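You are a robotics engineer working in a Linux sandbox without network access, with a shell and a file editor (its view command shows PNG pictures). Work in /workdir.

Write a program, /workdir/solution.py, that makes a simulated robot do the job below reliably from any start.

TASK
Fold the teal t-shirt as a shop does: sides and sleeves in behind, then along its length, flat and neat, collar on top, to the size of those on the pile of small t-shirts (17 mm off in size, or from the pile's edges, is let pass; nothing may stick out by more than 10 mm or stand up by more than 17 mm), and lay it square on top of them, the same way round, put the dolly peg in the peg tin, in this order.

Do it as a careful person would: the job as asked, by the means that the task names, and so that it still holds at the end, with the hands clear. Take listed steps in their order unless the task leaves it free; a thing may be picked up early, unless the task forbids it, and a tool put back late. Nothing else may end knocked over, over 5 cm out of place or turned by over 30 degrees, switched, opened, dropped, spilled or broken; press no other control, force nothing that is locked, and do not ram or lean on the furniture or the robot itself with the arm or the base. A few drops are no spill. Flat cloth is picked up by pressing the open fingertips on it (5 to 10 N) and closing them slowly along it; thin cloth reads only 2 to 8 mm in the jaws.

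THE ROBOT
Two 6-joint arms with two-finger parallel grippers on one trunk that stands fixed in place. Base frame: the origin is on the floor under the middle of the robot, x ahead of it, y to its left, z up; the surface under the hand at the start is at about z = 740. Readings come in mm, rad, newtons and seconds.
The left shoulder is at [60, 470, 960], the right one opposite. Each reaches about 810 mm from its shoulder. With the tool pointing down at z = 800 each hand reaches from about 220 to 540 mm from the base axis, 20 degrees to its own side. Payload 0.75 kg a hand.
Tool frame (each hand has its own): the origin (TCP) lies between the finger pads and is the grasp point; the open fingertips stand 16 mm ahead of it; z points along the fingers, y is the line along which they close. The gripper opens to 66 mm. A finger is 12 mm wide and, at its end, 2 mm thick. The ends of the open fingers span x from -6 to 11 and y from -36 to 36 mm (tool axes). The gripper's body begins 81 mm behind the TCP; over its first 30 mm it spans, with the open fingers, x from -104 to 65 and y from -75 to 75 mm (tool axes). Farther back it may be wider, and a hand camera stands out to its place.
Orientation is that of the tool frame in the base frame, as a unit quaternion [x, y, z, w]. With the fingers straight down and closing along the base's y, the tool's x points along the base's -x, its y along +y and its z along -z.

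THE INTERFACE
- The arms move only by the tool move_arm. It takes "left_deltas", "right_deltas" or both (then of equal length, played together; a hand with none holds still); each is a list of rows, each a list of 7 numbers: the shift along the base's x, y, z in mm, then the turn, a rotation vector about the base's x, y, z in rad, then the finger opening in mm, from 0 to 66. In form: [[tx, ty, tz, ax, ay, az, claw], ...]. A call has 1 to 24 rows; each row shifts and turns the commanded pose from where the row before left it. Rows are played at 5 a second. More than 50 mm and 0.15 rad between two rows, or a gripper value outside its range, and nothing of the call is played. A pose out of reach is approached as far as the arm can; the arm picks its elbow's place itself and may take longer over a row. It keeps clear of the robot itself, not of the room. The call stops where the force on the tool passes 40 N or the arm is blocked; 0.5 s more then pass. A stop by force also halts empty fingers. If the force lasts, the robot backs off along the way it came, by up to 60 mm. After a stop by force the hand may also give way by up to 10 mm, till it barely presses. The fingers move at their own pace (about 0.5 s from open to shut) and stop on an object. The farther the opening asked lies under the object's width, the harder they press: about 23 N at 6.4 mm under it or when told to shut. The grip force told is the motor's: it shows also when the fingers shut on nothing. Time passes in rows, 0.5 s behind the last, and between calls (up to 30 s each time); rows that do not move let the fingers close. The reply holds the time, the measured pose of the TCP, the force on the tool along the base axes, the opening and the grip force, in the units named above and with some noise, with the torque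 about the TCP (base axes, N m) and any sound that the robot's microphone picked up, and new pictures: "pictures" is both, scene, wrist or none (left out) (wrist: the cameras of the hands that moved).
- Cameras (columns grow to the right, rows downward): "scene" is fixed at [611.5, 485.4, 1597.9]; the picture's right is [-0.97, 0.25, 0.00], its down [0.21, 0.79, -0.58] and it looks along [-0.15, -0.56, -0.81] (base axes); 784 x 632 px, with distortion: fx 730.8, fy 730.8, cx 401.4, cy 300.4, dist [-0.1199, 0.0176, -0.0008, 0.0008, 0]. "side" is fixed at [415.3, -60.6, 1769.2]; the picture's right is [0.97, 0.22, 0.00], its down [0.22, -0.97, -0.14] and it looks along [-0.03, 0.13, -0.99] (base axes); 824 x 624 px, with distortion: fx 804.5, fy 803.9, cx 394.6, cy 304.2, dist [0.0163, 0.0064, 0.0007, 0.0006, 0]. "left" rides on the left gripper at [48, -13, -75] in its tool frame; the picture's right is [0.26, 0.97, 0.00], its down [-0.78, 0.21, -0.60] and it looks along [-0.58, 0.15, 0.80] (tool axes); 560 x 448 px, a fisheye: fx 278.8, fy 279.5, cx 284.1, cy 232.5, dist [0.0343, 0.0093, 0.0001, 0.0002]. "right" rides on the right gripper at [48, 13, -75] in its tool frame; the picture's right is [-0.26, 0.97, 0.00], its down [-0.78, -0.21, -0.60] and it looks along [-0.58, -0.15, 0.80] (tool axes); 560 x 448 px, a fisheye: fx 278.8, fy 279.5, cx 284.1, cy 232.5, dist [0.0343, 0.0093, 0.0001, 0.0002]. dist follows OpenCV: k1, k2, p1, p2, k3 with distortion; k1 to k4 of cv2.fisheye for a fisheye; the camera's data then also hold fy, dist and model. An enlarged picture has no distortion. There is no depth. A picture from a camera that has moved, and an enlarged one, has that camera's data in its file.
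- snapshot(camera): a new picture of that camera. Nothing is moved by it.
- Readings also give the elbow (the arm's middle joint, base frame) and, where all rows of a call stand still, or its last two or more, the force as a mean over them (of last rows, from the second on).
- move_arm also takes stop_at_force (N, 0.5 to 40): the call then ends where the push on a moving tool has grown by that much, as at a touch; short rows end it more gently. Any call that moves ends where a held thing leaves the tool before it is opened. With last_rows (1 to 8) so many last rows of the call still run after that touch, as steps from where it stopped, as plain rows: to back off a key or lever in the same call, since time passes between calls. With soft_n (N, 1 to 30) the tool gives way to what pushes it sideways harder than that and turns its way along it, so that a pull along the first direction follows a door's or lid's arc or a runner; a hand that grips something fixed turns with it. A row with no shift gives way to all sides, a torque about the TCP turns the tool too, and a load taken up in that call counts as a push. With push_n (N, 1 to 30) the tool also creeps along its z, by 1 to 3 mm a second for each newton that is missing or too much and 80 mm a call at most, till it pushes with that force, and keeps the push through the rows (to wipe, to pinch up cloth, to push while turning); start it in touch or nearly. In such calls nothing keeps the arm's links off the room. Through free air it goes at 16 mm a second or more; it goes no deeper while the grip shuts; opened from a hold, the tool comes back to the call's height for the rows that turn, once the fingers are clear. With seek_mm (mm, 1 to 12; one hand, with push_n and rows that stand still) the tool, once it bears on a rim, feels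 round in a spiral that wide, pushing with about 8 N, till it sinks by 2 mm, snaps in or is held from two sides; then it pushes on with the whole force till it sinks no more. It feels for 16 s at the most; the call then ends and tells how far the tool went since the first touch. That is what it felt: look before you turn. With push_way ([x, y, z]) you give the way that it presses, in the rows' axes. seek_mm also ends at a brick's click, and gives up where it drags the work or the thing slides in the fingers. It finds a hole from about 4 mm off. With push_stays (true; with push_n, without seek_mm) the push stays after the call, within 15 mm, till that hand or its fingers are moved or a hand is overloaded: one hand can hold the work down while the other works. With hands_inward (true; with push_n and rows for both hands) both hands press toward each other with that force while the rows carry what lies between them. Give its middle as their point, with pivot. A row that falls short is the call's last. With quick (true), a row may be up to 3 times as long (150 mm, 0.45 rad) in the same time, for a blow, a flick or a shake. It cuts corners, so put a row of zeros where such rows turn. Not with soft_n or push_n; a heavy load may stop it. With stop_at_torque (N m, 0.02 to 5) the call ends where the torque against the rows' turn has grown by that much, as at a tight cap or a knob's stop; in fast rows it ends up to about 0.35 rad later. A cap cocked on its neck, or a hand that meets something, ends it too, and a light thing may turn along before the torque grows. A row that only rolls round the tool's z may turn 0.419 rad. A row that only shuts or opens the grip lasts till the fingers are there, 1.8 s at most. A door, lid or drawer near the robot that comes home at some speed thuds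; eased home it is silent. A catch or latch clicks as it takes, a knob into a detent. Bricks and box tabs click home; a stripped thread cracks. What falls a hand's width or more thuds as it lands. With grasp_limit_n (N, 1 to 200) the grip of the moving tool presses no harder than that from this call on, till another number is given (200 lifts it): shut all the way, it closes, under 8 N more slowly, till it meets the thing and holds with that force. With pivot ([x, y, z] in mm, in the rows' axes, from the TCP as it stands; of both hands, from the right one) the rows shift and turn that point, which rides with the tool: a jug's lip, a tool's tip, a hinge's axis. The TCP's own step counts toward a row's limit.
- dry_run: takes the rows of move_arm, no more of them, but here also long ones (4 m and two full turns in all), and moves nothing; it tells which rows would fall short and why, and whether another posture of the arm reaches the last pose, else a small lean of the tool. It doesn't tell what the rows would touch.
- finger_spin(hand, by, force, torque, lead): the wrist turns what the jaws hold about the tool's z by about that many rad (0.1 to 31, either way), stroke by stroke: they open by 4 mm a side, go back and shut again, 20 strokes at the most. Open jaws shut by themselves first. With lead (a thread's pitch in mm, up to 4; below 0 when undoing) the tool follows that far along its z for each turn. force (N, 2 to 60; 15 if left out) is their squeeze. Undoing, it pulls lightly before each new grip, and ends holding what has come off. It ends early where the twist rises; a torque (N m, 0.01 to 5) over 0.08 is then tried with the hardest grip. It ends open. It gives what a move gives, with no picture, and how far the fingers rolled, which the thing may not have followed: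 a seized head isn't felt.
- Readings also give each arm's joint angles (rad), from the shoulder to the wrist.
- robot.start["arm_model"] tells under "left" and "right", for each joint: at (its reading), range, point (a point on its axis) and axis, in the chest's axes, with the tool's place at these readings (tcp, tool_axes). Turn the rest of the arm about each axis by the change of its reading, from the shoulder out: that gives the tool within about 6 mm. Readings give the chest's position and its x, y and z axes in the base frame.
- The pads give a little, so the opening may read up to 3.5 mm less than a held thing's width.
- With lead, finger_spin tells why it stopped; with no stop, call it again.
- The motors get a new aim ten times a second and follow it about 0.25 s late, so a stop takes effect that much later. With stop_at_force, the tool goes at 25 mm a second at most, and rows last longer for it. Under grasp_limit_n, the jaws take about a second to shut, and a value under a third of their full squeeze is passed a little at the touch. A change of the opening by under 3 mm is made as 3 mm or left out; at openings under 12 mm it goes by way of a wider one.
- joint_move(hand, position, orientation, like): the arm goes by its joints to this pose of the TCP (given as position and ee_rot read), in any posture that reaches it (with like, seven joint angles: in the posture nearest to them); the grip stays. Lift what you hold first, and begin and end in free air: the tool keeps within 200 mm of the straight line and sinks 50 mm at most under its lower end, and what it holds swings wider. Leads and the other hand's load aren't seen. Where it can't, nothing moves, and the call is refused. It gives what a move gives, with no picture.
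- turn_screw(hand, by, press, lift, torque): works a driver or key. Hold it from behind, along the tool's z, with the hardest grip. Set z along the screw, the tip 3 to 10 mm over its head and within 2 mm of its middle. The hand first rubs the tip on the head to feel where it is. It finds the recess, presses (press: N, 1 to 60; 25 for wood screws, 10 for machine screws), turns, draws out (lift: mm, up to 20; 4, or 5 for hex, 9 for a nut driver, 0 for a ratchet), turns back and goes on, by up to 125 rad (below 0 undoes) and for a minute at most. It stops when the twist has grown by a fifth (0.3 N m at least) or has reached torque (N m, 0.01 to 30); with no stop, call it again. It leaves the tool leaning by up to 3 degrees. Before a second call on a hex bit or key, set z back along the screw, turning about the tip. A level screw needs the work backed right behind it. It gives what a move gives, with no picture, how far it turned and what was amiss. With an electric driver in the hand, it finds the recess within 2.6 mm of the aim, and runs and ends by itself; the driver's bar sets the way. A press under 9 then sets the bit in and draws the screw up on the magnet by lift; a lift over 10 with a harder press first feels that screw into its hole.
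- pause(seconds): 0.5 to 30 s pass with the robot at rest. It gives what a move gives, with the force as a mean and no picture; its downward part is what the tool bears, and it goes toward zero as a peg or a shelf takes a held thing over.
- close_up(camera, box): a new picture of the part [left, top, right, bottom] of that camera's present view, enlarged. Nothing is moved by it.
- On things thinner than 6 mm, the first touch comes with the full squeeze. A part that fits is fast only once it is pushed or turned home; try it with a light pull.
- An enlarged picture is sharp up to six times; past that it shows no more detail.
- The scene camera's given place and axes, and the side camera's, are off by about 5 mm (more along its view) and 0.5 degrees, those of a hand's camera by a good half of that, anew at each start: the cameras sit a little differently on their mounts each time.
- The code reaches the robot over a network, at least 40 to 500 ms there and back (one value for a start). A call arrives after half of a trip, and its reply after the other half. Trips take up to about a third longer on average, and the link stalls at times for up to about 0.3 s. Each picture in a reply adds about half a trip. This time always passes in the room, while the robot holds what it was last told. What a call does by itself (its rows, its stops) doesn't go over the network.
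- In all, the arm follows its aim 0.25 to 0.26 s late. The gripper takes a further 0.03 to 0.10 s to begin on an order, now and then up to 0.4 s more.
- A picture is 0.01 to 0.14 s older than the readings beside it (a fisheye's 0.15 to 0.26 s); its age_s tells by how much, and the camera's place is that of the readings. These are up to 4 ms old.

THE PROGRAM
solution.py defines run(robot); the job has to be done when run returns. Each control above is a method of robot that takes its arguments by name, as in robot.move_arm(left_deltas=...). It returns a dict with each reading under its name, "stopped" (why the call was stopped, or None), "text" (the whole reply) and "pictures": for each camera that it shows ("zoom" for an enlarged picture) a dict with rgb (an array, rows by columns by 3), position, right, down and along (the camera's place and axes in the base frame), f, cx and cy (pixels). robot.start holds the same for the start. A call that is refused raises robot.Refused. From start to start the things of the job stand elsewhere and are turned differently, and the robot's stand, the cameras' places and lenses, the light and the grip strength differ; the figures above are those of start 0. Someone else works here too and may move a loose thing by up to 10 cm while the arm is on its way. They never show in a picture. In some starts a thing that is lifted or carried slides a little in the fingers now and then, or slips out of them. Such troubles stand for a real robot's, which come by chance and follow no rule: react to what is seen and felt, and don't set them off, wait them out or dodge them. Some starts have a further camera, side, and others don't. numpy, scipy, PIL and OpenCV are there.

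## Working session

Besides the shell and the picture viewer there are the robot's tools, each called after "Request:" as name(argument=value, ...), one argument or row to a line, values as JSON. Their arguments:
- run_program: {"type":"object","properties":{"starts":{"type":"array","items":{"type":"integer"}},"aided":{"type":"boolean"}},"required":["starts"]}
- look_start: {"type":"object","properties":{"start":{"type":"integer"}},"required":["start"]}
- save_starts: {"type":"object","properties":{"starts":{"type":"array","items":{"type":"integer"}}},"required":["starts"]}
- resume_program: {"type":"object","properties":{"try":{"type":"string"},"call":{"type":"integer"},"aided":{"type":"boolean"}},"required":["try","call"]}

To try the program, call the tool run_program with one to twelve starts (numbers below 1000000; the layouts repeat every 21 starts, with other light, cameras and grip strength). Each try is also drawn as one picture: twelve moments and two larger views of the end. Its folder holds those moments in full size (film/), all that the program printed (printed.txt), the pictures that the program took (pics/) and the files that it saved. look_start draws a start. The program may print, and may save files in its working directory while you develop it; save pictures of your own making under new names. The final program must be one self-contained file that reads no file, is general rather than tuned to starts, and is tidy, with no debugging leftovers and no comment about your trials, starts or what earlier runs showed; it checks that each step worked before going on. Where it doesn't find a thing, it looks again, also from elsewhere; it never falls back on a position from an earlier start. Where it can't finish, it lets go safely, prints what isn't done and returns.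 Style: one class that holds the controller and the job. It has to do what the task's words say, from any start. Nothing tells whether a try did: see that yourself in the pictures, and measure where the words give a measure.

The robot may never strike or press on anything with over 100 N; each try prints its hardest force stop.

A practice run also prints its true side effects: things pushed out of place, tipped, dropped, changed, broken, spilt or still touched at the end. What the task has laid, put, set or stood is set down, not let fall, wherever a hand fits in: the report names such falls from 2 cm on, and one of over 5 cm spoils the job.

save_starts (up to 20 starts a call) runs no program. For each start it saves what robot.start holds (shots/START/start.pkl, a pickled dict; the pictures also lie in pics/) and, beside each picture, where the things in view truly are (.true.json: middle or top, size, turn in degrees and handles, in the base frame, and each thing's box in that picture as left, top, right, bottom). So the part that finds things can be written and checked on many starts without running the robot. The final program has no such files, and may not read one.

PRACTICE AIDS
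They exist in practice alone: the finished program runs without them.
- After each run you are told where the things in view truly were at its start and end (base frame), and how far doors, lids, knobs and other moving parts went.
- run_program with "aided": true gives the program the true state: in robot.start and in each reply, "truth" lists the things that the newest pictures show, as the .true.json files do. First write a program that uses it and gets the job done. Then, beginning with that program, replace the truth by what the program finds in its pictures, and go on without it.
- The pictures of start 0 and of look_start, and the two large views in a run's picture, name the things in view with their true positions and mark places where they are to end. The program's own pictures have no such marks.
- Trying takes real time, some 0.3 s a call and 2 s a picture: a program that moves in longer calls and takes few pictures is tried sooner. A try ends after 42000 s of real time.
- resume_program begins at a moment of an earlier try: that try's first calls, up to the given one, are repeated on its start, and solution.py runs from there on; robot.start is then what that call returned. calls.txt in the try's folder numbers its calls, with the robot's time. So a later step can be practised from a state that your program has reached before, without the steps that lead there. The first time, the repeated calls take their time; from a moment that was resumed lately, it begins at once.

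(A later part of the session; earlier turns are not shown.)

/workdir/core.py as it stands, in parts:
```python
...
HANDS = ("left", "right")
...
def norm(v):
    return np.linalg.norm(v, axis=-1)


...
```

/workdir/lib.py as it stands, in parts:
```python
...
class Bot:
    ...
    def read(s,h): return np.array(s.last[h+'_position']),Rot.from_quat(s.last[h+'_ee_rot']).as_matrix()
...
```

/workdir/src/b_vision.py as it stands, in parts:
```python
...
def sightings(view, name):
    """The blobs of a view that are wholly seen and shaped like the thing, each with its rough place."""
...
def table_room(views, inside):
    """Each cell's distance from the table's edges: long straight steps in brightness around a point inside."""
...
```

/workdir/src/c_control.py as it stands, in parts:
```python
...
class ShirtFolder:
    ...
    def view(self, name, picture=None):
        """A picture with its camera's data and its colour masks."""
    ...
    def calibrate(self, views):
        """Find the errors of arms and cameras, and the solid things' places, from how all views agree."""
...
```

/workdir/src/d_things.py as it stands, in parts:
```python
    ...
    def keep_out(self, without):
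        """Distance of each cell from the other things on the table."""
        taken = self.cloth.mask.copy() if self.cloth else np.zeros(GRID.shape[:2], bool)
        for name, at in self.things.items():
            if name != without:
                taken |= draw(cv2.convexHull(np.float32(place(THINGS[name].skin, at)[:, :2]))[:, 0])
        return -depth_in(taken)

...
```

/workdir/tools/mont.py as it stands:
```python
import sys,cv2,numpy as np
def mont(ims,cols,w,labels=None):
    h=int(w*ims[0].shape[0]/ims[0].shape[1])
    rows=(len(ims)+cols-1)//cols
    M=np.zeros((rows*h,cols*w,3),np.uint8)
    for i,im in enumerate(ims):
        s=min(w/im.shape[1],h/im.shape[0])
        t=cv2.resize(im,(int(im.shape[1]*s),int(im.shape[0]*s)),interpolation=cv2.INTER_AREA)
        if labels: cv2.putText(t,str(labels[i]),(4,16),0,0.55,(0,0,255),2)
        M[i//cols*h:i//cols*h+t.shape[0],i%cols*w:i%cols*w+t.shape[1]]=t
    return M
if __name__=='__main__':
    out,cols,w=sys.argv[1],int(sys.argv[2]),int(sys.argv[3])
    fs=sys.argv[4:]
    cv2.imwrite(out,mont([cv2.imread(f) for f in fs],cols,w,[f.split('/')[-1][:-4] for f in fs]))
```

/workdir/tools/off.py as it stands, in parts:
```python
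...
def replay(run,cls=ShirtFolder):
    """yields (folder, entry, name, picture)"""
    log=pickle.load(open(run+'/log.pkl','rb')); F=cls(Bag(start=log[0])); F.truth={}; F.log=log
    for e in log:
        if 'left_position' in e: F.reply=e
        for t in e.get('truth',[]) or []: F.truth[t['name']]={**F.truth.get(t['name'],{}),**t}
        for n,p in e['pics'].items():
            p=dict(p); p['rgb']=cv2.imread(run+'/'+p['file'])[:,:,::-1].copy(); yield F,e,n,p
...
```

```bash
cd /workdir && cat src/b_vision.py
```

```text
def project(view, points):
    """Pixels of points in a view; far outside the picture where the camera cannot see them."""
    p = (points - view.position) @ view.axes
    r = np.hypot(p[..., 0], p[..., 1]) + 1e-9
    k = view.dist
    if view.fisheye:
        t = np.arctan2(r, p[..., 2])
        flat = p[..., :2] * (t * (1 + t * t * (k[0] + t * t * (k[1] + t * t * (k[2] + t * t * k[3])))) / r)[..., None]
        hidden = t > 2.0
    else:
        flat = p[..., :2] / np.maximum(p[..., 2:], 1e-3)
        x, y = flat[..., 0], flat[..., 1]
        s = np.minimum(x * x + y * y, 2.0)
        flat = flat * (1 + s * (k[0] + s * (k[1] + s * k[4])))[..., None] + np.stack(
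            [2 * k[2] * x * y + k[3] * (s + 2 * x * x), k[2] * (s + 2 * y * y) + 2 * k[3] * x * y], -1)
        hidden = s > 1.5
    return np.where(hidden[..., None], -1e4, flat * view.focal + view.centre)


def ground(view, pixels, z):
    """Where the rays through some pixels meet the height z."""
    m = (np.asarray(pixels, float).reshape(-1, 1, 2) - view.centre) / view.focal
    undo = cv2.fisheye.undistortPoints if view.fisheye else cv2.undistortPoints
    rays = np.c_[undo(m, np.eye(3), view.dist)[:, 0], np.ones(len(m))] @ view.axes.T
    return (view.position + rays * ((z - view.position[2]) / np.minimum(rays[:, 2], -1e-3))[:, None])[:, :2]


def from_above(view, image, z, grid=GRID):
    """An image of a view, drawn on the grid at the height z."""
    uv = project(view, np.dstack([grid, np.full(grid.shape[:2], z)])).astype(np.float32)
    return cv2.remap(image.astype(np.float32), uv[..., 0], uv[..., 1], cv2.INTER_LINEAR)


def cells(points):
    """Grid (column, row) of table points."""
    return ((np.asarray(points)[..., :2] - GRID[0, 0]) / CELL)[..., ::-1]


def sample(image, points):
    return ndimage.map_coordinates(image.astype(np.float32), np.moveaxis(cells(points)[..., ::-1], -1, 0), order=1)


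def draw(polygon):
    mask = np.zeros(GRID.shape[:2], np.uint8)
    return cv2.fillPoly(mask, [np.int32(cells(polygon) * 16)], 1, shift=4) > 0


def depth_in(mask):
    """Distance to the mask's border, positive inside."""
    inside, outside = (cv2.distanceTransform(np.uint8(m), cv2.DIST_L2, 5) for m in (mask, ~mask))
    return CELL * np.where(mask, inside - 0.5, 0.5 - outside)


def largest(mask):
    count, labels, stats, _ = cv2.connectedComponentsWithStats(np.uint8(mask), connectivity=4)
    return labels == 1 + stats[1:, cv2.CC_STAT_AREA].argmax() if count > 1 else mask


def outline(mask):
    """The border of a mask as table points, counterclockwise, one for each cell's length."""
    line = max(cv2.findContours(np.uint8(mask), cv2.RETR_EXTERNAL, cv2.CHAIN_APPROX_NONE)[0], key=len)[:, 0]
    line = ndimage.gaussian_filter1d(line[:, ::-1] * CELL + GRID[0, 0], 1.0, axis=0, mode="wrap")
    line = line if cv2.contourArea(np.float32(line), True) > 0 else line[::-1]
    run = np.r_[0, np.cumsum(norm(np.diff(line, axis=0)))]
    return np.stack([np.interp(np.arange(0, run[-1], CELL), run, c) for c in line.T], -1)


def colour_masks(rgb, white):
    """Which pixels show what, by their colour against the table's."""
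    light = cv2.GaussianBlur(rgb, (0, 0), 0.7).astype(np.float32) / np.float32(white)
    hue, sat, val = cv2.split(cv2.cvtColor(light, cv2.COLOR_RGB2HSV))
    level = np.percentile(val, 97)
    return Bag(
        teal=(hue > 150) & (hue < 215) & (sat > 0.27) & (val > 0.04 * level),
        tin=((hue < 14) | (hue > 340)) & (sat > 0.42) & (val > 0.1 * level),
        pile=(hue > 14) & (hue < 34) & (sat > 0.45) & (val > 0.25 * level),
        peg=(hue > 22) & (hue < 52) & (sat > 0.2) & (val > 0.3 * level),
        duck=(hue > 38) & (hue < 75) & (sat > 0.35) & (val > 0.25 * level),
        table=(sat < 0.16) & (val > 0.62 * level),
        dark=(sat < 0.45) & (val < 0.3 * level), val=val / level)


def mirrored(half):
    """A whole outline from its left half."""
    half = np.array(half, float)
    return np.vstack([half, half[::-1] * vec(1, -1)])


def rounded_box(length, width, radius, heights):
    ring = [vec(length / 2 - radius, width / 2 - radius) * np.sign(way(a)) + radius * way(a)
            for a in np.arange(0.01, 6.28, np.pi / 8)]
    return np.array([[*p, TABLE + z] for z in heights for p in ring])


# The solid things: points on their skin (long side along x), and the height of their middle.
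PILE_LENGTH, PILE_WIDTH, PILE_TOP = 229.0, 189.0, TABLE + 62
FOLDED = mirrored([(100, 0), (103, 35), (111, 58), (86, 91), (-10, 92), (-101, 90), (-110, 80), (-112, 0)])
THINGS = {
    "tin": Bag(skin=np.vstack([rounded_box(149, 99, 19, (6, 49)), rounded_box(140, 90, 15, (1,))]), z=TABLE + 25),
    "peg": Bag(skin=np.vstack([rounded_box(107, 15, 6, (7,)), rounded_box(100, 8, 3, (1, 14))]), z=TABLE + 7),
    "pile": Bag(skin=np.array([[*p, z] for p in FOLDED for z in (PILE_TOP - 9, PILE_TOP - 3)]), z=PILE_TOP - 6)}
SPOKES = np.array([way(a) for a in np.arange(6) * np.pi / 6])


def extent(pixels):
    """Middle and half width of a blob along each spoke."""
    along = pixels @ SPOKES.T
    return np.array([along.max(0) + along.min(0), along.max(0) - along.min(0)]) / 2


def sightings(view, name):
    """The blobs of a view that are wholly seen and shaped like the thing, each with its rough place."""
    thing, found = THINGS[name], []
    count, labels, stats, _ = cv2.connectedComponentsWithStats(np.uint8(getattr(view.masks, name)))
    for label in 1 + np.flatnonzero(stats[1:, cv2.CC_STAT_AREA] > 40):
        blob = np.uint8(labels == label)
        ring = cv2.dilate(blob, np.ones((7, 7))) > blob
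        if not view.free[ring].all() or view.masks.dark[ring].mean() > 0.3:
            continue
        hull = cv2.convexHull(cv2.findNonZero(blob))[:, 0].astype(float)
        spots = ground(view, hull, thing.z)
        if spots[:, 0].min() < 120 or abs(spots).max() > 960:
            continue
        centre = vec(*cv2.minAreaRect(np.float32(spots))[0])
        seen = extent(hull) + [[0], [0.5]]
        turns = np.arange(0, 2 * np.pi if name == "pile" else np.pi, 0.05)
        misfit = [abs(extent(project(view, place(thing.skin, vec(*centre, a))))[1] - seen[1]).mean() for a in turns]
        solid = blob.sum() > 0.45 * cv2.contourArea(np.float32(hull))
        if solid and min(misfit) < 1 + 0.13 * seen[1].mean():
            found.append(Bag(view=view, seen=seen, at=vec(*centre, turns[np.argmin(misfit)])))
    return found


def sighting_error(sighting, name, at):
    model = extent(project(sighting.view, place(THINGS[name].skin, at)))
    return ((model - sighting.seen) * [[0.6], [0.25]]).ravel()


def agreeing(found, within):
    """The biggest group of sightings that tell the same place."""
    groups = [[b for b in found if norm(a.at[:2] - b.at[:2]) < within] for a in found]
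    return max(groups, key=lambda g: len({id(s.view) for s in g}), default=[])


def sharpness(view):
    """How well a view shows each cell of the table: better from near and from straight above."""
    ray = np.dstack([GRID, np.full(GRID.shape[:2], TABLE)]) - view.position
    return ray[..., 2] ** 2 / (ray * ray).sum(-1) ** 2


def table_room(views, inside):
    """Each cell's distance from the table's edges: long straight steps in brightness around a point inside."""
    slope, total = 0, 1e-12
    for view in views:
        m = view.masks
        plain = view.free & (cv2.dilate(np.uint8(m.teal | m.tin | m.duck), np.ones((5, 5))) == 0)
        weight = cv2.erode(np.uint8(from_above(view, plain, TABLE) > 0.99), np.ones((9, 9))) * sharpness(view)
        shade = cv2.GaussianBlur(np.log(from_above(view, m.val, TABLE) + 0.15), (0, 0), 1.5)
        slope = slope + np.dstack(np.gradient(shade)) * weight[..., None]
        total = total + weight
    slope = slope / total[..., None]
    steep = (norm(slope) > 0.006) & (GRID[..., 0] > 200)
    points, slope = GRID[steep] - inside, slope[steep]

    def edge(angle):
        square = -slope @ way(angle) > 0.9 * norm(slope)
        reach = np.int32(np.clip(points[square] @ way(angle) / CELL, 0, 599))
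        length = CELL * np.bincount(reach, np.minimum(norm(slope[square]) / 0.015, 1), 600)
        length[:40] = 0
        strong = np.flatnonzero(length > max(260, 0.5 * length.max()))
        return length.max(), (strong[0] + length[strong[0]:strong[0] + 8].argmax()) * CELL if len(strong) else 2000

    skew = max(np.radians(np.arange(-60, 60, 0.7)), key=lambda a: edge(a + np.pi)[0] + edge(a + np.pi / 2)[0])
    rooms = [edge(skew + a)[1] - (GRID - inside) @ way(skew + a) for a in np.arange(4) * np.pi / 2]
    return np.minimum(np.min(rooms, axis=0), GRID[..., 0] - 200)


def cloth_map(views, z=TABLE + 4):
    """The shirt from above: the cells that every view which sees them shows as cloth."""
    cloth, seen = np.ones(GRID.shape[:2], np.float32), np.zeros(GRID.shape[:2], bool)
    duck = np.zeros(GRID.shape[:2], np.float32)
    for view in views:
        m = view.masks
        teal = m.teal & view.free
        whole = ndimage.binary_fill_holes(teal)
        count, labels = cv2.connectedComponents(np.uint8(m.duck & view.free))
        for label in np.unique(labels[cv2.dilate(np.uint8(teal), np.ones((5, 5))) > 0])[1:]:
            blob = np.uint8(labels == label)
            if teal[cv2.dilate(blob, np.ones((7, 7))) > cv2.dilate(blob, np.ones((3, 3)))].mean() > 0.4:
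                whole |= cv2.dilate(blob, np.ones((3, 3))) > 0
        whole = ndimage.binary_fill_holes(whole)
        sees = from_above(view, view.free & (whole | ~m.dark), z) > 0.99
        cloth = np.where(sees, np.minimum(cloth, from_above(view, cv2.GaussianBlur(np.float32(whole), (0, 0), 0.6), z)), cloth)
        duck = np.maximum(duck, from_above(view, m.duck & whole, z))
        seen |= sees
    mask = largest(cv2.morphologyEx(np.uint8(seen & (cloth > 0.5)), cv2.MORPH_OPEN, np.ones((3, 3))) > 0)
    area = mask.sum() * CELL ** 2
    if area < 6000:
        return None
    mask = ndimage.binary_fill_holes(mask)
    rim = cv2.dilate(np.uint8(mask), np.ones((5, 5))) > mask
    return Bag(mask=mask, area=area, centre=GRID[mask].mean(0), outline=outline(mask), depth=depth_in(mask),
               duck=GRID[mask & (duck > 0.5)], hidden=1 - seen[rim].mean(), views=views)
```

```bash
cd /workdir && cat src/c_control.py
```

```text
# Poses of the right hand (the left one mirrors them): out of the way, and three that overlook the table.
REST = (300, -470, 1080, 0, 0, 0)
OVER = (378, -185, 1150, 0.5, 0.08, -1.45)
ACROSS = (460, -215, 1160, 0.8, 0.43, 2.0)
WIDE = (400, -556, 1210, 0.5, 0.25, 1.7)
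# Close looks at the solid things: distance, and heading off the arm's own.
CLOSE_LOOKS = {"tin": ((230, 0.0),), "peg": ((200, 0.9), (110, 0.0)), "pile": ((340, 0.8), (340, 0.0))}
# Where they can be gripped (place in their own frame, the jaws' lie, a penalty), and what the jaws then read.
GRASPS = {"peg": [(0, 0, 2, 0, 0)],
          "tin": [(x, y, 28, 0, abs(x) / 150) for x in (-35, 0, 35) for y in (-49, 49)]
          + [(x, 0, 28, np.pi / 2, 0.4) for x in (-74, 74)]}
GRIPPED = {"peg": (8, 19), "tin": (0.6, 7)}
# What must be clear for the folding, about the middle of the hem.
WORK_AREA = mirrored([(-70, 0), (-70, 250), (330, 275), (440, 150), (450, 0)])


class Unfinished(Exception):
    """A step of the job could not be done."""


class ShirtFolder:
    """The controller and the job."""

    def __init__(self, robot):
        self.robot, self.reply = robot, robot.start
        # What the calibration finds. A hand: six joint offsets, then the turn and shift of its camera.
        self.errors = {"left": np.zeros(12), "right": np.zeros(12), "scene": np.zeros(6), "side": np.zeros(6)}
        self.white, self.things, self.homes, self.arms = {}, {}, {}, {}
        self.room, self.cloth, self.bench = None, None, vec(300, 0, 0)
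        for hand in HANDS:
            q = self.joints(hand)
            self.arms[hand] = Bag(command=self.measured(hand), q=q, going=np.zeros(6), bias=np.zeros(6),
                                  grip=self.gap(hand), pose=self.actual(hand, vec(0, 0, 0, 0, 0, 0)))
            self.arms[hand].command = self.measured(hand)[0] + vec(0, 0, 8), turn(1, np.pi)

    # ---- Readings

    def measured(self, hand):
        return vec(*self.reply[hand + "_position"]), Rotation.from_quat(self.reply[hand + "_ee_rot"]).as_matrix()

    def joints(self, hand):
        return arm_joints(hand, *self.measured(hand))

    def gap(self, hand):
        return self.reply[hand + "_finger_gap"]

    def tip(self, hand):
        """Where the fingertips truly are."""
        tcp, axes = arm_chain(hand, self.joints(hand) + self.errors[hand][:6])[:2]
        return tcp + FINGERTIP * axes[:, 2]

    def actual(self, hand, like):
        """The pose that the hand is in, with the roll of the pose like."""
        axes = self.measured(hand)[1] @ turn(2, -like[5])
        tip = self.tip(hand)
        heading = like[3] + wrap(bearing(axes[:, 1]) - np.pi / 2 - like[3])
        return vec(*tip, heading, np.arctan2(axes[:2, 2] @ way(heading), -axes[2, 2]), like[5])

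    # ---- Motion

    def between(self, hand, start, goal, share):
        """A pose on the way, leaning further where it would be out of reach."""
        pose = start + (goal - start) * share
        for extra in np.arange(0, 0.6, 0.04):
            leaning = pose + vec(0, 0, 0, 0, extra, 0)
            if share == 1 or reachable(hand, leaning, 0.3):
                return leaning
        return pose

    def aim(self, hand, pose):
        """The command that brings the hand to a pose, allowing for sag and friction."""
        arm = self.arms[hand]
        q = arm_joints(hand, *tool_frame(pose)) - self.errors[hand][:6]
        arm.going = np.clip(arm.going + (q - arm.q) / 0.004, -1, 1)
        arm.q = q
        lead = q + joint_lag(hand, q, arm.going) + arm.bias
        lead[2] = max(lead[2], 0.16)
        return arm_chain(hand, lead)[:2]

    def move(self, plan, step=45.0, **options):
        """Play a plan: for each hand that moves, equally many stops, each a pose or (pose, opening).

        A pose of None stays where the hand is. Returns whether the whole plan was played.
        """
        stops = {hand: [s if isinstance(s, tuple) else (s, None) for s in plan[hand]] for hand in plan}
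        rows = {hand: [] for hand in plan}
        for leg in zip(*stops.values()):
            start = {hand: self.arms[hand].pose for hand in plan}
            goal = {hand: start[hand] if pose is None else pose for hand, (pose, _) in zip(plan, leg)}
            grips = {hand: (self.arms[hand].grip, self.arms[hand].grip if grip is None else grip)
                     for hand, (_, grip) in zip(plan, leg)}
            count = max(max(norm((goal[h] - start[h])[:3]) / step, norm((goal[h] - start[h])[3:]) / 0.13) for h in plan)
            for share in np.linspace(0, 1, max(2, int(np.ceil(count)) + 1))[1:]:
                poses = {hand: self.between(hand, start[hand], goal[hand], share) for hand in plan}
                shifts = {}
                for hand, pose in poses.items():
                    arm = self.arms[hand]
                    tcp, axes = self.aim(hand, pose)
                    shifts[hand] = np.r_[tcp - arm.command[0], Rotation.from_matrix(axes @ arm.command[1].T).as_rotvec()]
                    arm.command, arm.pose, arm.grip = (tcp, axes), pose, grips[hand][1]
                most = 2.95 if options.get("quick") else 1
                parts = max(1, *(int(np.ceil(max(norm(s[:3]) / 49.5, norm(s[3:]) / 0.149) / most)) for s in shifts.values()))
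                for hand, shift in shifts.items():
                    rows[hand] += [Bag(row=[*map(float, shift / parts), float(self.arms[hand].grip)], pose=poses[hand])] * parts
        total = len(rows[next(iter(plan))])
        size = int(np.ceil(total / np.ceil(total / 24)))
        for first in range(0, total, size):
            batch = {hand + "_deltas": [r.row for r in rows[hand][first:first + size]] for hand in plan}
            self.reply = self.robot.move_arm(**batch, **options)
            if self.reply["stopped"] or "out of reach" in self.reply["text"]:
                for hand in plan:
                    self.take_stock(hand, [r.pose for r in rows[hand][first:first + size]])
                return False
        return True

    def take_stock(self, hand, poses):
        """After a move was cut short, the command is the measured pose."""
        arm = self.arms[hand]
        arm.pose = self.actual(hand, min(poses, key=lambda p: norm(p[:3] - self.tip(hand))))
        arm.command, arm.q, arm.bias = self.measured(hand), self.joints(hand), np.zeros(6)

    def settle(self, hands, within=2.5, tries=2):
        """In free air, take out what is left of the hands' lag."""
        for _ in range(tries):
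            late = [hand for hand in hands if norm(self.tip(hand) - self.arms[hand].pose[:3]) > within]
            if not late:
                return
            for hand in late:
                arm = self.arms[hand]
                arm.bias += np.clip(arm.q - self.joints(hand), -0.04, 0.04) * 0.9
                arm.q = self.joints(hand)
            self.move({hand: [None] for hand in late})

    # ---- Cameras

    def view(self, name, picture=None):
        """A picture with its camera's data and its colour masks."""
        if picture is None:
            picture = self.robot.snapshot(camera=name)["pictures"][name]
        u, _, v = np.linalg.svd(np.column_stack([picture["right"], picture["down"], picture["along"]]))
        view = Bag(name=name, rgb=picture["rgb"], given=(vec(*picture["position"]), u @ v),
                   focal=vec(picture["f"], picture.get("fy", picture["f"])), centre=vec(picture["cx"], picture["cy"]),
                   fisheye=picture.get("model") == "fisheye", dist=vec(*picture.get("dist", [0] * 5)))
        free = np.zeros(view.rgb.shape[:2], np.uint8)
        free[2:-2, 2:-2] = 1
        if name in HANDS:
            tcp, axes = self.measured(name)
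            view.q = self.joints(name)
            view.position, view.axes = view.given
            view.given = (view.position - tcp) @ axes, axes.T @ view.axes
            free &= cv2.circle(np.zeros_like(free), np.int32(view.centre).tolist(), 310, 1, -1)
            for side in (1, -1):
                finger = (FINGER + vec(0, self.gap(name) / 2, 0)) * vec(1, side, 1)
                edges = np.linspace(finger[:, None], finger[None], 6).reshape(-1, 3)
                cv2.fillConvexPoly(free, cv2.convexHull(np.int32(project(view, tcp + edges @ axes.T))), 0)
            free = cv2.erode(free, np.ones((7, 7)))
        view.free = free > 0
        self.orient(view, self.errors)
        if name not in self.white:
            self.white[name] = self.table_colour(view)
        view.masks = colour_masks(view.rgb, self.white[name])
        return view

    @staticmethod
    def table_colour(view):
        rgb = view.rgb[view.free].astype(float)
        high, low = rgb.max(1), rgb.min(1)
        pale = (high > 0.7 * np.percentile(high, 95)) & (high - low < 0.3 * high)
        return np.median(rgb[pale], axis=0)

    @staticmethod
    def orient(view, errors):
        """Set a view's true place and axes from the calibration."""
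        error, (position, axes) = errors[view.name], view.given
        position, axes = position + error[-3:], axes @ cv2.Rodrigues(error[-6:-3].copy())[0]
        if view.name in HANDS:
            tcp, tool = arm_chain(view.name, view.q + error[:6])[:2]
            position, axes = tcp + tool @ position, tool @ axes
        view.position, view.axes = position, axes

    def calibrate(self, views):
        """Find the errors of arms and cameras, and the solid things' places, from how all views agree."""
        found = {name: agreeing([s for view in views for s in sightings(view, name)], 70) for name in THINGS}
        found = {name: group for name, group in found.items() if len(group) > 1}
        spread = np.r_[np.tile(np.r_[0.02, 0.025, 0.025, 0.045, 0.04, 0.045, [0.005] * 3, [2.0] * 3], 2),
                       np.tile(np.r_[[0.007] * 3, [4.0] * 3], 2)]

        def unpack(x):
            errors = dict(zip(self.errors, np.split(x[:36] * spread, (12, 24, 30))))
            return errors, dict(zip(found, x[36:].reshape(-1, 3) * vec(10, 10, 0.1)))

        def misfit(x):
            errors, places = unpack(x)
            for view in views:
                self.orient(view, errors)
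            return np.concatenate([x[:36]] + [sighting_error(s, name, places[name]) for name in found for s in found[name]])

        start = [max(group, key=lambda s: s.seen[1].mean()).at / vec(10, 10, 0.1) for group in found.values()]
        fit = least_squares(misfit, np.concatenate([np.zeros(36), *start]), loss="soft_l1", max_nfev=40, diff_step=1e-4)
        fit = least_squares(misfit, fit.x, loss="cauchy", f_scale=1.5, max_nfev=20, diff_step=1e-4)
        misfit(fit.x)
        self.errors, self.things = unpack(fit.x)
        return found
```

```bash
cd /workdir && cat src/d_things.py; cat build.py; cat dev.py; cat tools/off.py
```

```text
    # ---- Looking

    @staticmethod
    def own(hand, pose):
        """A pose of the right hand, mirrored for the left."""
        return vec(*pose) * (vec(1, -1, 1, -1, 1, -1) if hand == "left" else 1)

    def travel(self, goals, grip=None, height=TABLE + 125):
        """Take empty hands through free air to these poses, and the other hand out of their way."""
        goals = dict(goals)
        for hand in HANDS:
            if hand not in goals and (self.arms[hand].pose[1] * SIDE[hand] < 400 or self.arms[hand].pose[2] < 1000):
                goals[hand] = self.own(hand, REST)
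        plan = {}
        for hand, goal in goals.items():
            up, over = self.arms[hand].pose.copy(), goal.copy()
            up[2], over[2] = max(up[2], height), max(over[2], height)
            plan[hand] = [up, (over, grip), goal]
        for first in (None, *HANDS):
            ways = {h: [self.between(h, plan[h][0], plan[h][1][0], np.clip(2 * t - (h != first), 0, 1) if first else t)
                        for t in np.linspace(0.1, 0.9, 9)] for h in plan}
            if len(plan) < 2 or min(clearance(dict(zip(ways, poses))) for poses in zip(*ways.values())) > 5:
                break
        if first:
            plan = {h: [p[0], p[1], None, p[2]] if h == first else [p[0], None, p[1], p[2]] for h, p in plan.items()}
        return self.move({hand: [s for s in stops] for hand, stops in plan.items()})

    def look_from(self, goals):
        self.travel(goals, 66)
        return [self.view(hand) for hand in goals]

    def look_at(self, hand, point, distance, aside=0.0):
        """A view of a point, with the fingers aimed at it from a distance; None if it is too far off."""
        heading = outward(hand, point) + aside
        for tilt in np.arange(0.1, 1.0, 0.05):
            pose = vec(*(point + distance * vec(*(-np.sin(tilt) * way(heading)), np.cos(tilt))), heading, tilt, 0)
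            if reachable(hand, pose, 0.6):
                return self.look_from({hand: pose})[0]
        return None

    def survey(self):
        """Look the table over, calibrate, and find the table's edges and the things on it."""
        self.travel({}, 66)
        views = [self.view(name) for name in self.robot.start["pictures"] if name not in HANDS]
        for pose in (WIDE, ACROSS, OVER):
            views += self.look_from({hand: self.own(hand, pose) for hand in HANDS})
        self.calibrate(views)
        for hand, names in (("left", ("tin", "peg")), ("right", ("peg", "tin", "pile"))):
            for name in names:
                if name in self.things:
                    point = vec(*self.things[name][:2], THINGS[name].z)
                    views += [self.look_at(hand, point, *how) for how in CLOSE_LOOKS[name]]
        views = [view for view in views if view]
        self.calibrate(views)
        cloth = cloth_map(views[:8])
        if cloth is None:
            raise Unfinished("the teal t-shirt is not in sight")
        self.room = table_room(views, cloth.centre)
        self.cloth = cloth
        for name in THINGS:
            if name not in self.things:
                self.locate(name)

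    def nearer_hand(self, point):
        return min(HANDS, key=lambda hand: norm(point[:2] - SHOULDER[hand][:2]))

    def sight(self, name, views):
        """Take a thing's place from the views, if they show it."""
        found = [s for view in views if view for s in sightings(view, name) if sample(self.room, s.at[None, :2])[0] > -20]
        if not found:
            return False
        best = max(found, key=lambda s: s.seen[1].mean())
        self.things[name] = least_squares(lambda at: sighting_error(best, name, at), best.at, x_scale=(10, 10, 0.1)).x
        return True

    def locate(self, name, hand=None):
        """Look at a thing from close by; where it is not where it was, search the table for it."""
        distance = CLOSE_LOOKS[name][-1][0]
        searches = [OVER, WIDE, ACROSS]
        for attempt in range(8):
            if name in self.things:
                before = self.things[name]
                point = vec(*before[:2], THINGS[name].z)
                view = self.look_at(hand or self.nearer_hand(point), point, distance, (0, 0.6, -0.6)[attempt % 3])
                if self.sight(name, [view]):
                    if norm(self.things[name][:2] - before[:2]) < 35:
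                        return self.things[name]
                    continue
            self.sight(name, self.look_from({h: self.own(h, searches[attempt % 3]) for h in HANDS}))
        raise Unfinished(f"the {name} cannot be found")

    # ---- The tin and the peg

    def grasp(self, name, hand):
        """The best pose in which a hand can take the thing, and what speaks against it."""
        at, best = self.things[name], (None, np.inf)
        for x, y, z, along, penalty in GRASPS[name]:
            for heading in at[2] + along + vec(0, np.pi):
                pose = hand_pose(hand, place(vec(x, y, TABLE + z), at), heading)
                if pose is not None:
                    cost = penalty + 4 * abs(wrap(pose[3] - heading)) + pose[4] + 0.3 * abs(pose[3] - outward(hand, pose))
                    best = min(best, (pose, cost), key=lambda option: option[1])
        return best

    def take(self, name, hand):
        """Grip the tin by a wall or the peg by its middle. Returns the thing's place in the hand's frame."""
        low, high = GRIPPED[name]
        for _ in range(5):
            at = self.locate(name, hand)
            pose = self.grasp(name, hand)[0]
            if pose is None:
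                return None
            self.travel({hand: pose + vec(0, 0, 45, 0, 0, 0)}, 36)
            self.settle([hand])
            if self.move({hand: [pose]}, step=15):
                self.settle([hand], within=4, tries=1)
                self.move({hand: [(None, 0)]})
                if low < self.gap(hand) < high:
                    heading = self.arms[hand].pose[3]
                    squared = wrap(at[2] - heading) - wrap(at[2] - heading, np.pi / 2)
                    return vec(*unplace(at[:2], vec(*self.tip(hand)[:2], heading)), squared)
            self.move({hand: [(None, 30)]})
        raise Unfinished(f"the {name} could not be gripped")

    def keep_out(self, without):
        """Distance of each cell from the other things on the table."""
        taken = self.cloth.mask.copy() if self.cloth else np.zeros(GRID.shape[:2], bool)
        for name, at in self.things.items():
            if name != without:
                taken |= draw(cv2.convexHull(np.float32(place(THINGS[name].skin, at)[:, :2]))[:, 0])
        return -depth_in(taken)

    def bring(self, name, hand, held, goal, rise=0.0, over=0.0):
        """Carry the held thing low to goal = (x, y, hand's heading) and set it down. False if it slipped."""
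        start = self.arms[hand].pose
        tip = goal[:2] - place(held[:2], vec(0, 0, goal[2]))
        end = hand_pose(hand, vec(*tip, start[2] + rise), goal[2], start[4])
        if end is not None:
            track = np.linspace(vec(*start[:2], start[3]), vec(*end[:2], end[3]), 25)
            swept = np.vstack([place(place(THINGS[name].skin, held), at)[:, :2] for at in track[2:]])
            lift = vec(0, 0, max(over, 12 if sample(self.keep_out(name), swept).min() > 10 else 90), 0, 0, 0)
            if (self.move({hand: [start + lift, end + lift]}, step=35) and self.gap(hand) > GRIPPED[name][0]):
                self.settle([hand], within=4, tries=1)
                arrived = self.move({hand: [end]}, step=12) and self.gap(hand) > GRIPPED[name][0]
                self.settle([hand], within=4, tries=1)
                self.move({hand: [(None, self.gap(hand) + 13)]})
                self.things[name] = vec(*place(held[:2], vec(*end[:2], end[3])), end[3] + held[2])
                self.move({hand: [end + vec(0, 0, 70, 0, 0, 0)]}, step=25)
                return arrived
        self.let_go(hand, start[2])
        return False

    def let_go(self, hand, z):
        """Lower what the hand may still hold to the height z, open, and rise."""
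        pose = self.arms[hand].pose.copy()
        if self.gap(hand) > 0.7:
            pose[2] = z
            self.move({hand: [pose]}, step=15)
        self.move({hand: [(None, 32), pose + vec(0, 0, 60, 0, 0, 0)]}, step=25)

    def parking(self, name, hand, held):
        """A free place (x, y, hand's heading) for the thing, well away from the work, and how good it is."""
        free = np.minimum(self.keep_out(name) - 40, np.minimum(-depth_in(draw(self.work_area())), 3 * (self.room - 12)))
        skin, best = place(THINGS[name].skin, held)[:, :2], (None, -np.inf)
        for reach in np.arange(300, 715, 20):
            for angle in np.arange(-1.2, 0.8, 0.05) * SIDE[hand]:
                tip = SHOULDER[hand][:2] + reach * way(angle)
                for heading in angle + vec(0, -0.3, 0.3):
                    at = vec(*tip, heading)
                    score = min(sample(free, place(skin, at)).min(), 70) - 0.03 * norm(tip - self.things[name][:2])
                    if score > best[1] and reachable(hand, vec(*tip, TABLE + 10, heading, np.clip((reach - 480) / 280, 0, 0.8), 0)):
                        best = vec(*place(held[:2], at), heading), score
        return best

    def work_area(self):
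        return place(WORK_AREA, self.bench)

    def hand_for(self, name, hand):
        """Make sure that this hand can take the thing: if need be, the other one fetches it."""
        other = HANDS[hand == "left"]
        if self.grasp(name, hand)[1] > 2.6 > self.grasp(name, other)[1]:
            held = self.take(name, other)
            if held is not None:
                self.bring(name, other, held, vec(370, 40 * SIDE[hand], -SIDE[other] * np.pi / 2))

    def clear_away(self, name):
        """Set the thing aside if it lies where the shirt is to be folded."""
        inside = depth_in(draw(self.work_area()))
        for _ in range(5):
            if sample(inside, place(THINGS[name].skin, self.things[name])).max() < 5:
                return
            guess = vec(45, 48, 0) if name == "tin" else np.zeros(3)
            hand = "left" if self.parking(name, "left", guess)[1] > -15 else "right"
            self.hand_for(name, hand)
            held = self.take(name, hand)
            if held is not None:
                self.homes.setdefault(name, self.things[name])
                self.bring(name, hand, held, self.parking(name, hand, held)[0])
                self.locate(name, hand)
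        raise Unfinished(f"the {name} could not be set aside")

    def put_tin_back(self):
        home = self.homes.get("tin")
        for _ in range(5):
            at = self.locate("tin")
            if home is None or (norm(at[:2] - home[:2]) < 20 and abs(wrap(at[2] - home[2], np.pi)) < 0.2):
                return
            hand = min(HANDS, key=lambda h: self.grasp("tin", h)[1] + 2 * (norm(home[:2] - SHOULDER[h][:2]) > 760))
            held = self.take("tin", hand)
            if held is not None:
                facing = outward(hand, home)
                self.bring("tin", hand, held, vec(*home[:2], facing + wrap(home[2] - held[2] - facing, np.pi)))
        raise Unfinished("the tin could not be put back")

    def peg_in_tin(self, view):
        """Whether the view shows the peg on the tin's floor."""
        floor = draw(place(rounded_box(144, 94, 15, (0,)), self.things["tin"]))
        return (from_above(view, view.masks.peg & view.free, TABLE + 10)[floor] > 0.5).sum() * CELL ** 2 > 450

    def put_peg_in_tin(self):
        for _ in range(5):
            hand = self.nearer_hand(self.things["tin"])
            tin = self.locate("tin", hand)
            if self.peg_in_tin(self.view(hand)):
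                return
            self.hand_for("peg", hand)
            held = self.take("peg", hand)
            if held is not None:
                facing = outward(hand, tin)
                self.bring("peg", hand, held, vec(*tin[:2], facing + wrap(tin[2] - facing, np.pi)), rise=9, over=66)
        raise Unfinished("the peg is not in the tin")

import glob
open('/workdir/core.py','w').write(''.join(open(f).read() for f in sorted(glob.glob('/workdir/src/*.py'))))
import sys,os,re,time,pickle,traceback; sys.path.insert(0,'/workdir')
from core import *
import core
np.set_printoptions(precision=1,suppress=True,linewidth=200)
def say(*a):
    with open('out.txt','a') as f: print(*a,file=f)
START=int(re.search(r"start(\d+)",os.getcwd()+'start0').group(1))
class Spy:
    def __init__(s,robot):
        s.r=robot; s.start=robot.start; s.Refused=robot.Refused; s.log=[]; s.n=0; s.truth={}; s.F=None; s.note(robot.start,'start',{},0)
    def note(s,r,name,kw,dt):
        for t in r.get('truth',[]) or []: s.truth[t['name']]={**s.truth.get(t['name'],{}),**t}
        e={k:v for k,v in r.items() if k!='pictures'}; e['call']=(name,kw); e['n']=s.n; e['dt']=dt; e['pics']={}
        if s.F: e['errors']=s.F.errors; e['arms']={h:Bag(**vars(a)) for h,a in s.F.arms.items()}
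        for c,p in r.get('pictures',{}).items():
            e['pics'][c]={k:v for k,v in p.items() if k!='rgb'}; e['pics'][c]['file']=f'p{s.n:03d}_{c}.jpg'
            cv2.imwrite(e['pics'][c]['file'],p['rgb'][:,:,::-1],[cv2.IMWRITE_JPEG_QUALITY,97,cv2.IMWRITE_JPEG_SAMPLING_FACTOR,cv2.IMWRITE_JPEG_SAMPLING_FACTOR_444])
        s.log.append(pickle.loads(pickle.dumps(e)))
    def save(s): pickle.dump(s.log,open('log.pkl','wb'))
    def __getattr__(s,name):
        def call(**kw):
            t=time.time(); r=getattr(s.r,name)(**kw); s.n+=1; s.note(r,name,kw,time.time()-t)
            if name=='move_arm':
                F=s.F; F.reply=r; who=[f.name for f in traceback.extract_stack() if 'core' in f.filename or 'solution' in f.filename][-3:-1]
                o=f"#{s.n} {'/'.join(who)} t={r['time_s']} real={time.time()-t:.0f}"
                for h in HANDS:
                    if h+'_deltas' in kw: o+=f" {h[0]}:{F.tip(h).round()} t{F.arms[h].pose[4]:.1f} e={(F.tip(h)-F.arms[h].pose[:3]).round()} Fz={r[h+'_wrist_force'][2]:.0f} g={r[h+'_finger_gap']}"
                say(o)
                x=[l[:230] for l in r['text'].split('\n') if not l.startswith(('left_','right_','chest','time','left joints','right joints','stops so'))]
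                if x: say('    !!',x)
            return r
        return call
def launch(robot,cls,job):
    spy=Spy(robot); F=cls(spy); spy.F=F; F.spy=spy
    try: job(F)
    except Exception: say(traceback.format_exc()); print(traceback.format_exc()[-300:])
    finally: spy.save()
def state(F): return {k:v for k,v in vars(F).items() if k not in('robot','spy','reply','cloth')}
import sys; sys.path.insert(0,'/workdir'); sys.path.insert(0,'/workdir/tools')
import build
from core import *
import pickle, glob, time
from mont import mont
np.set_printoptions(precision=1,suppress=True,linewidth=200)
def replay(run,cls=ShirtFolder):
    """yields (folder, entry, name, picture)"""
    log=pickle.load(open(run+'/log.pkl','rb')); F=cls(Bag(start=log[0])); F.truth={}; F.log=log
    for e in log:
        if 'left_position' in e: F.reply=e
        for t in e.get('truth',[]) or []: F.truth[t['name']]={**F.truth.get(t['name'],{}),**t}
        for n,p in e['pics'].items():
            p=dict(p); p['rgb']=cv2.imread(run+'/'+p['file'])[:,:,::-1].copy(); yield F,e,n,p
def disp(top,box=None):
    "grid image -> x up, y left"
    if box: (c0,r0),(c1,r1)=np.int32(cells([[box[0],box[2]],[box[1],box[3]]])); top=top[r0:r1,c0:c1]
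    return np.ascontiguousarray(np.uint8(np.clip(top[::-1,::-1],0,255)))
```

```bash
cd /workdir && cat tools/t3.py; cat tools/mont.py; ls runs | tr '\n' ' '; cat solution.py | head -40
```

```text
from off import *
ims=[]
for run in sorted(glob.glob('runs/006_*')):
    V=[]
    for F,e,n,p in replay(run):
        if e['n']>0 and (n in HANDS or e['n']<4): V.append(F.view(n,p))
    F.calibrate(V); t=time.time(); c=cloth_map(V); room=table_room(V,c.centre); num=0;den=1e-12
    for v in V:
        w=from_above(v,v.free&~v.masks.dark,TABLE)*sharpness(v); num=num+w[...,None]*from_above(v,v.rgb,TABLE); den=den+w
    im=num/den[...,None]; im[abs(room)<3]=(255,0,0); im[abs(c.depth)<3]=(255,255,0)
    ims.append(disp(im)[:,:,::-1].copy()); cv2.putText(ims[-1],run[9:],(5,40),0,1.2,(0,255,0),2)
print(time.time()-t)
cv2.imwrite('view/a.png',mont(ims,4,470))
for P in(OVER,ACROSS,WIDE,REST): print([reachable(h,F.own(h,P)) for h in HANDS],clearance({h:F.own(h,P) for h in HANDS}))
import sys,cv2,numpy as np
def mont(ims,cols,w,labels=None):
    h=int(w*ims[0].shape[0]/ims[0].shape[1])
    rows=(len(ims)+cols-1)//cols
    M=np.zeros((rows*h,cols*w,3),np.uint8)
    for i,im in enumerate(ims):
        s=min(w/im.shape[1],h/im.shape[0])
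        t=cv2.resize(im,(int(im.shape[1]*s),int(im.shape[0]*s)),interpolation=cv2.INTER_AREA)
        if labels: cv2.putText(t,str(labels[i]),(4,16),0,0.55,(0,0,255),2)
        M[i//cols*h:i//cols*h+t.shape[0],i%cols*w:i%cols*w+t.shape[1]]=t
    return M
if __name__=='__main__':
    out,cols,w=sys.argv[1],int(sys.argv[2]),int(sys.argv[3])
    fs=sys.argv[4:]
    cv2.imwrite(out,mont([cv2.imread(f) for f in fs],cols,w,[f.split('/')[-1][:-4] for f in fs]))
003_start1 004_start0 005_start0 005_start10 005_start6 005_start7 006_start0 006_start1 006_start11 006_start12 006_start13 006_start14 006_start2 006_start3 006_start4 006_start5 006_start8 006_start9 007_start12 007_start21 007_start27 007_start28 007_start33 007_start49 007_start54 007_start6 007_start7 008_start0 008_start12 008_start21 008_start27 008_start28 008_start33 008_start48 008_start49 008_start54 008_start6 008_start7 008_start8 009_start33 010_start54 011_start0 011_start1 011_start2 011_start3 011_start4 011_start5 import sys; sys.path.insert(0,'/workdir'); sys.path.insert(0,'/workdir/tools')
from lib import *
SG={'left':1,'right':-1}
def run(robot):
    b=Bot(robot); rng=np.random.default_rng(b.start)
    b.path({h:[(pose(h,(300,SG[h]*470,1080)),66)] for h in HANDS})
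    for i in range(14):
        W={}
        for h in HANDS:
            while True:
                p=A(rng.uniform(300,720),SG[h]*rng.uniform(170,500),rng.uniform(880,960))
                P=pose(h,p,radial(h,p)+rng.uniform(-.7,.7),rng.uniform(0,.7),tmax=.85,m=25)
                if P is not None: break
            W[h]=[(P,None)]
        b.path(W)
        if i%4==0: b.call('pause',seconds=1)
        for k in range(4):
            s=rng.choice([3,6,12,30]); W={}
            for h in HANDS:
                d=unit(rng.normal(size=3))*s; P=b.P[h]+A(*d,0,0,0)
                W[h]=[(P if ok(h,P) and P[2]>860 else b.P[h],None)]
            b.path(W)
```

View /workdir/start0/pics/000_scene.png

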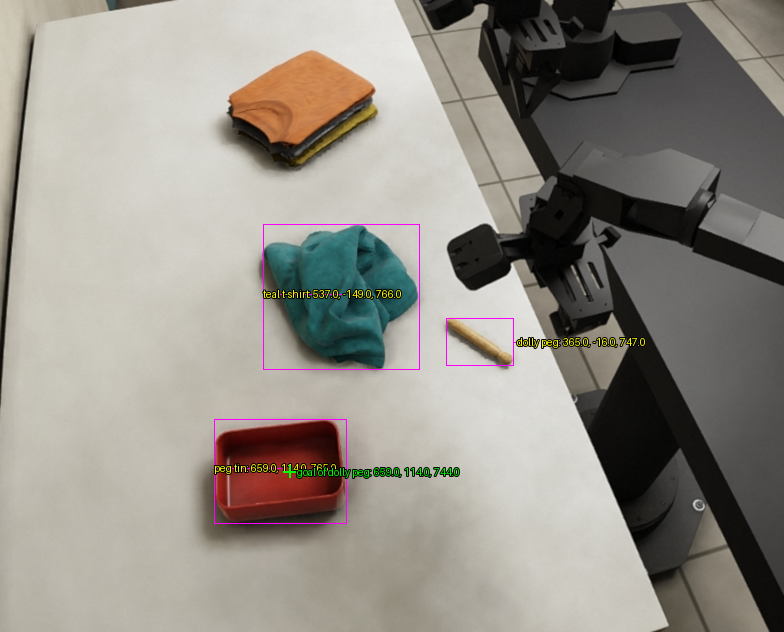

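```bash
cd /workdir && python - <<'E'
s=open('src/b_vision.py').read()
s=s.replace('''def table_room(views, inside):
    """Each cell's distance from the table's edges: long straight steps in brightness around a point inside."""''','''def table_room(views, inside, bare):
    """Each cell's distance from the table's edges: long straight steps in brightness around a point inside."""''')
s=s.replace("steep = (norm(slope) > 0.006) & (GRID[..., 0] > 200)","steep = (norm(slope) > 0.006) & (GRID[..., 0] > 200) & bare")
open('src/b_vision.py','w').write(s)
s=open('src/d_things.py').read()
s=s.replace('''        self.room = table_room(views, cloth.centre)
        self.cloth = cloth
''','''        self.cloth = cloth
        self.room = table_room(views, cloth.centre, self.keep_out() > 45)
''').replace("def keep_out(self, without):","def keep_out(self, without=None):")
open('src/d_things.py','w').write(s)
s=open('tools/t3.py').read()
s=s.replace("room=table_room(V,c.centre)","F.cloth=c; room=table_room(V,c.centre,F.keep_out()>45)")
open('tools/t3.py','w').write(s)
E
rm -f view/a.png; python tools/t3.py
```

```text
3.8090457916259766
[np.True_, np.True_] 99.08273480161645
[np.True_, np.True_] 339.9598256176292
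[np.True_, np.True_] 892.1250873734742
[np.True_, np.True_] 768.0
```

View /workdir/view/a.png

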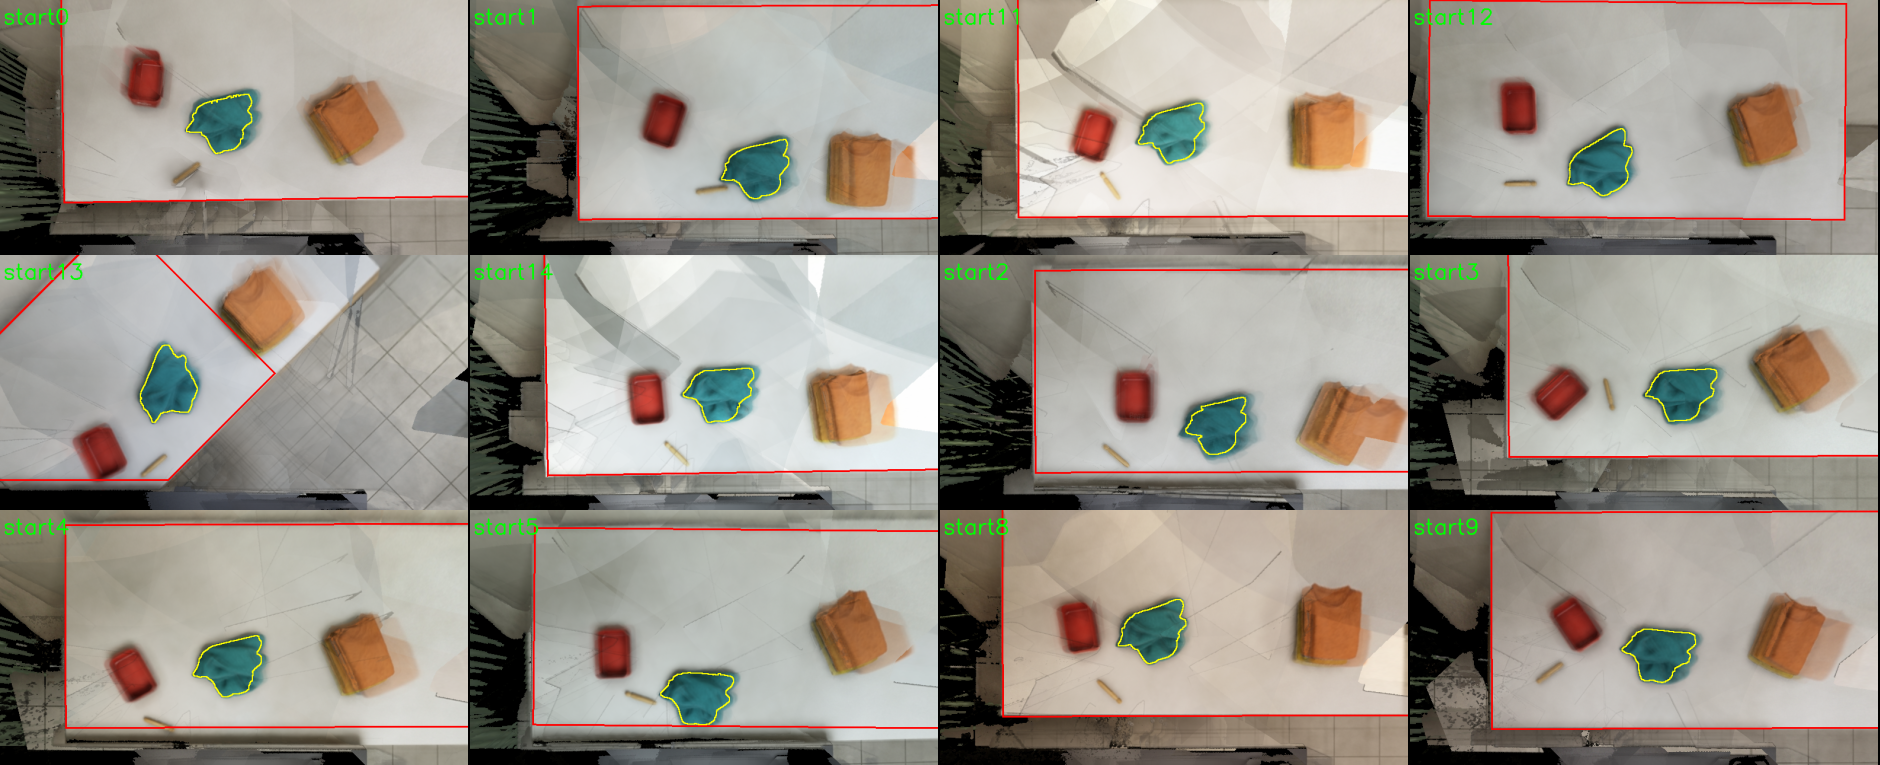

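```bash
cd /workdir && cat > tools/t4.py <<'E'
from off import *
for run in ['runs/006_start13']:
    V=[]
    for F,e,n,p in replay(run):
        if e['n']>0 and (n in HANDS or e['n']<4): V.append(F.view(n,p))
    f=F.calibrate(V); print({k:len(v) for k,v in f.items()},F.things)
    for v in V: print(v.name,[ (s.at.round(1)) for s in sightings(v,'pile')])
    cv2.imwrite('view/a.png',mont([v.rgb[:,:,::-1] for v in V],4,400))
E
rm -f view/a.png; python tools/t4.py
```

```text
{'tin': 7, 'peg': 16, 'pile': 3} {'tin': array([298.6, 259.5,   0.4]), 'peg': array([250.3,  98.6,   2.3]), 'pile': array([ 750.7, -247.8,    3.8])}
scene []
side []
left [array([ 758. , -253.2,    0.7])]
left [array([ 752.5, -244.2,    0.6])]
left [array([ 759.9, -250.2,    3.9])]
left []
left []
left []
left []
left []
left []
right []
right []
right []
right []
right []
right []
right []
right []
right []
right []
```

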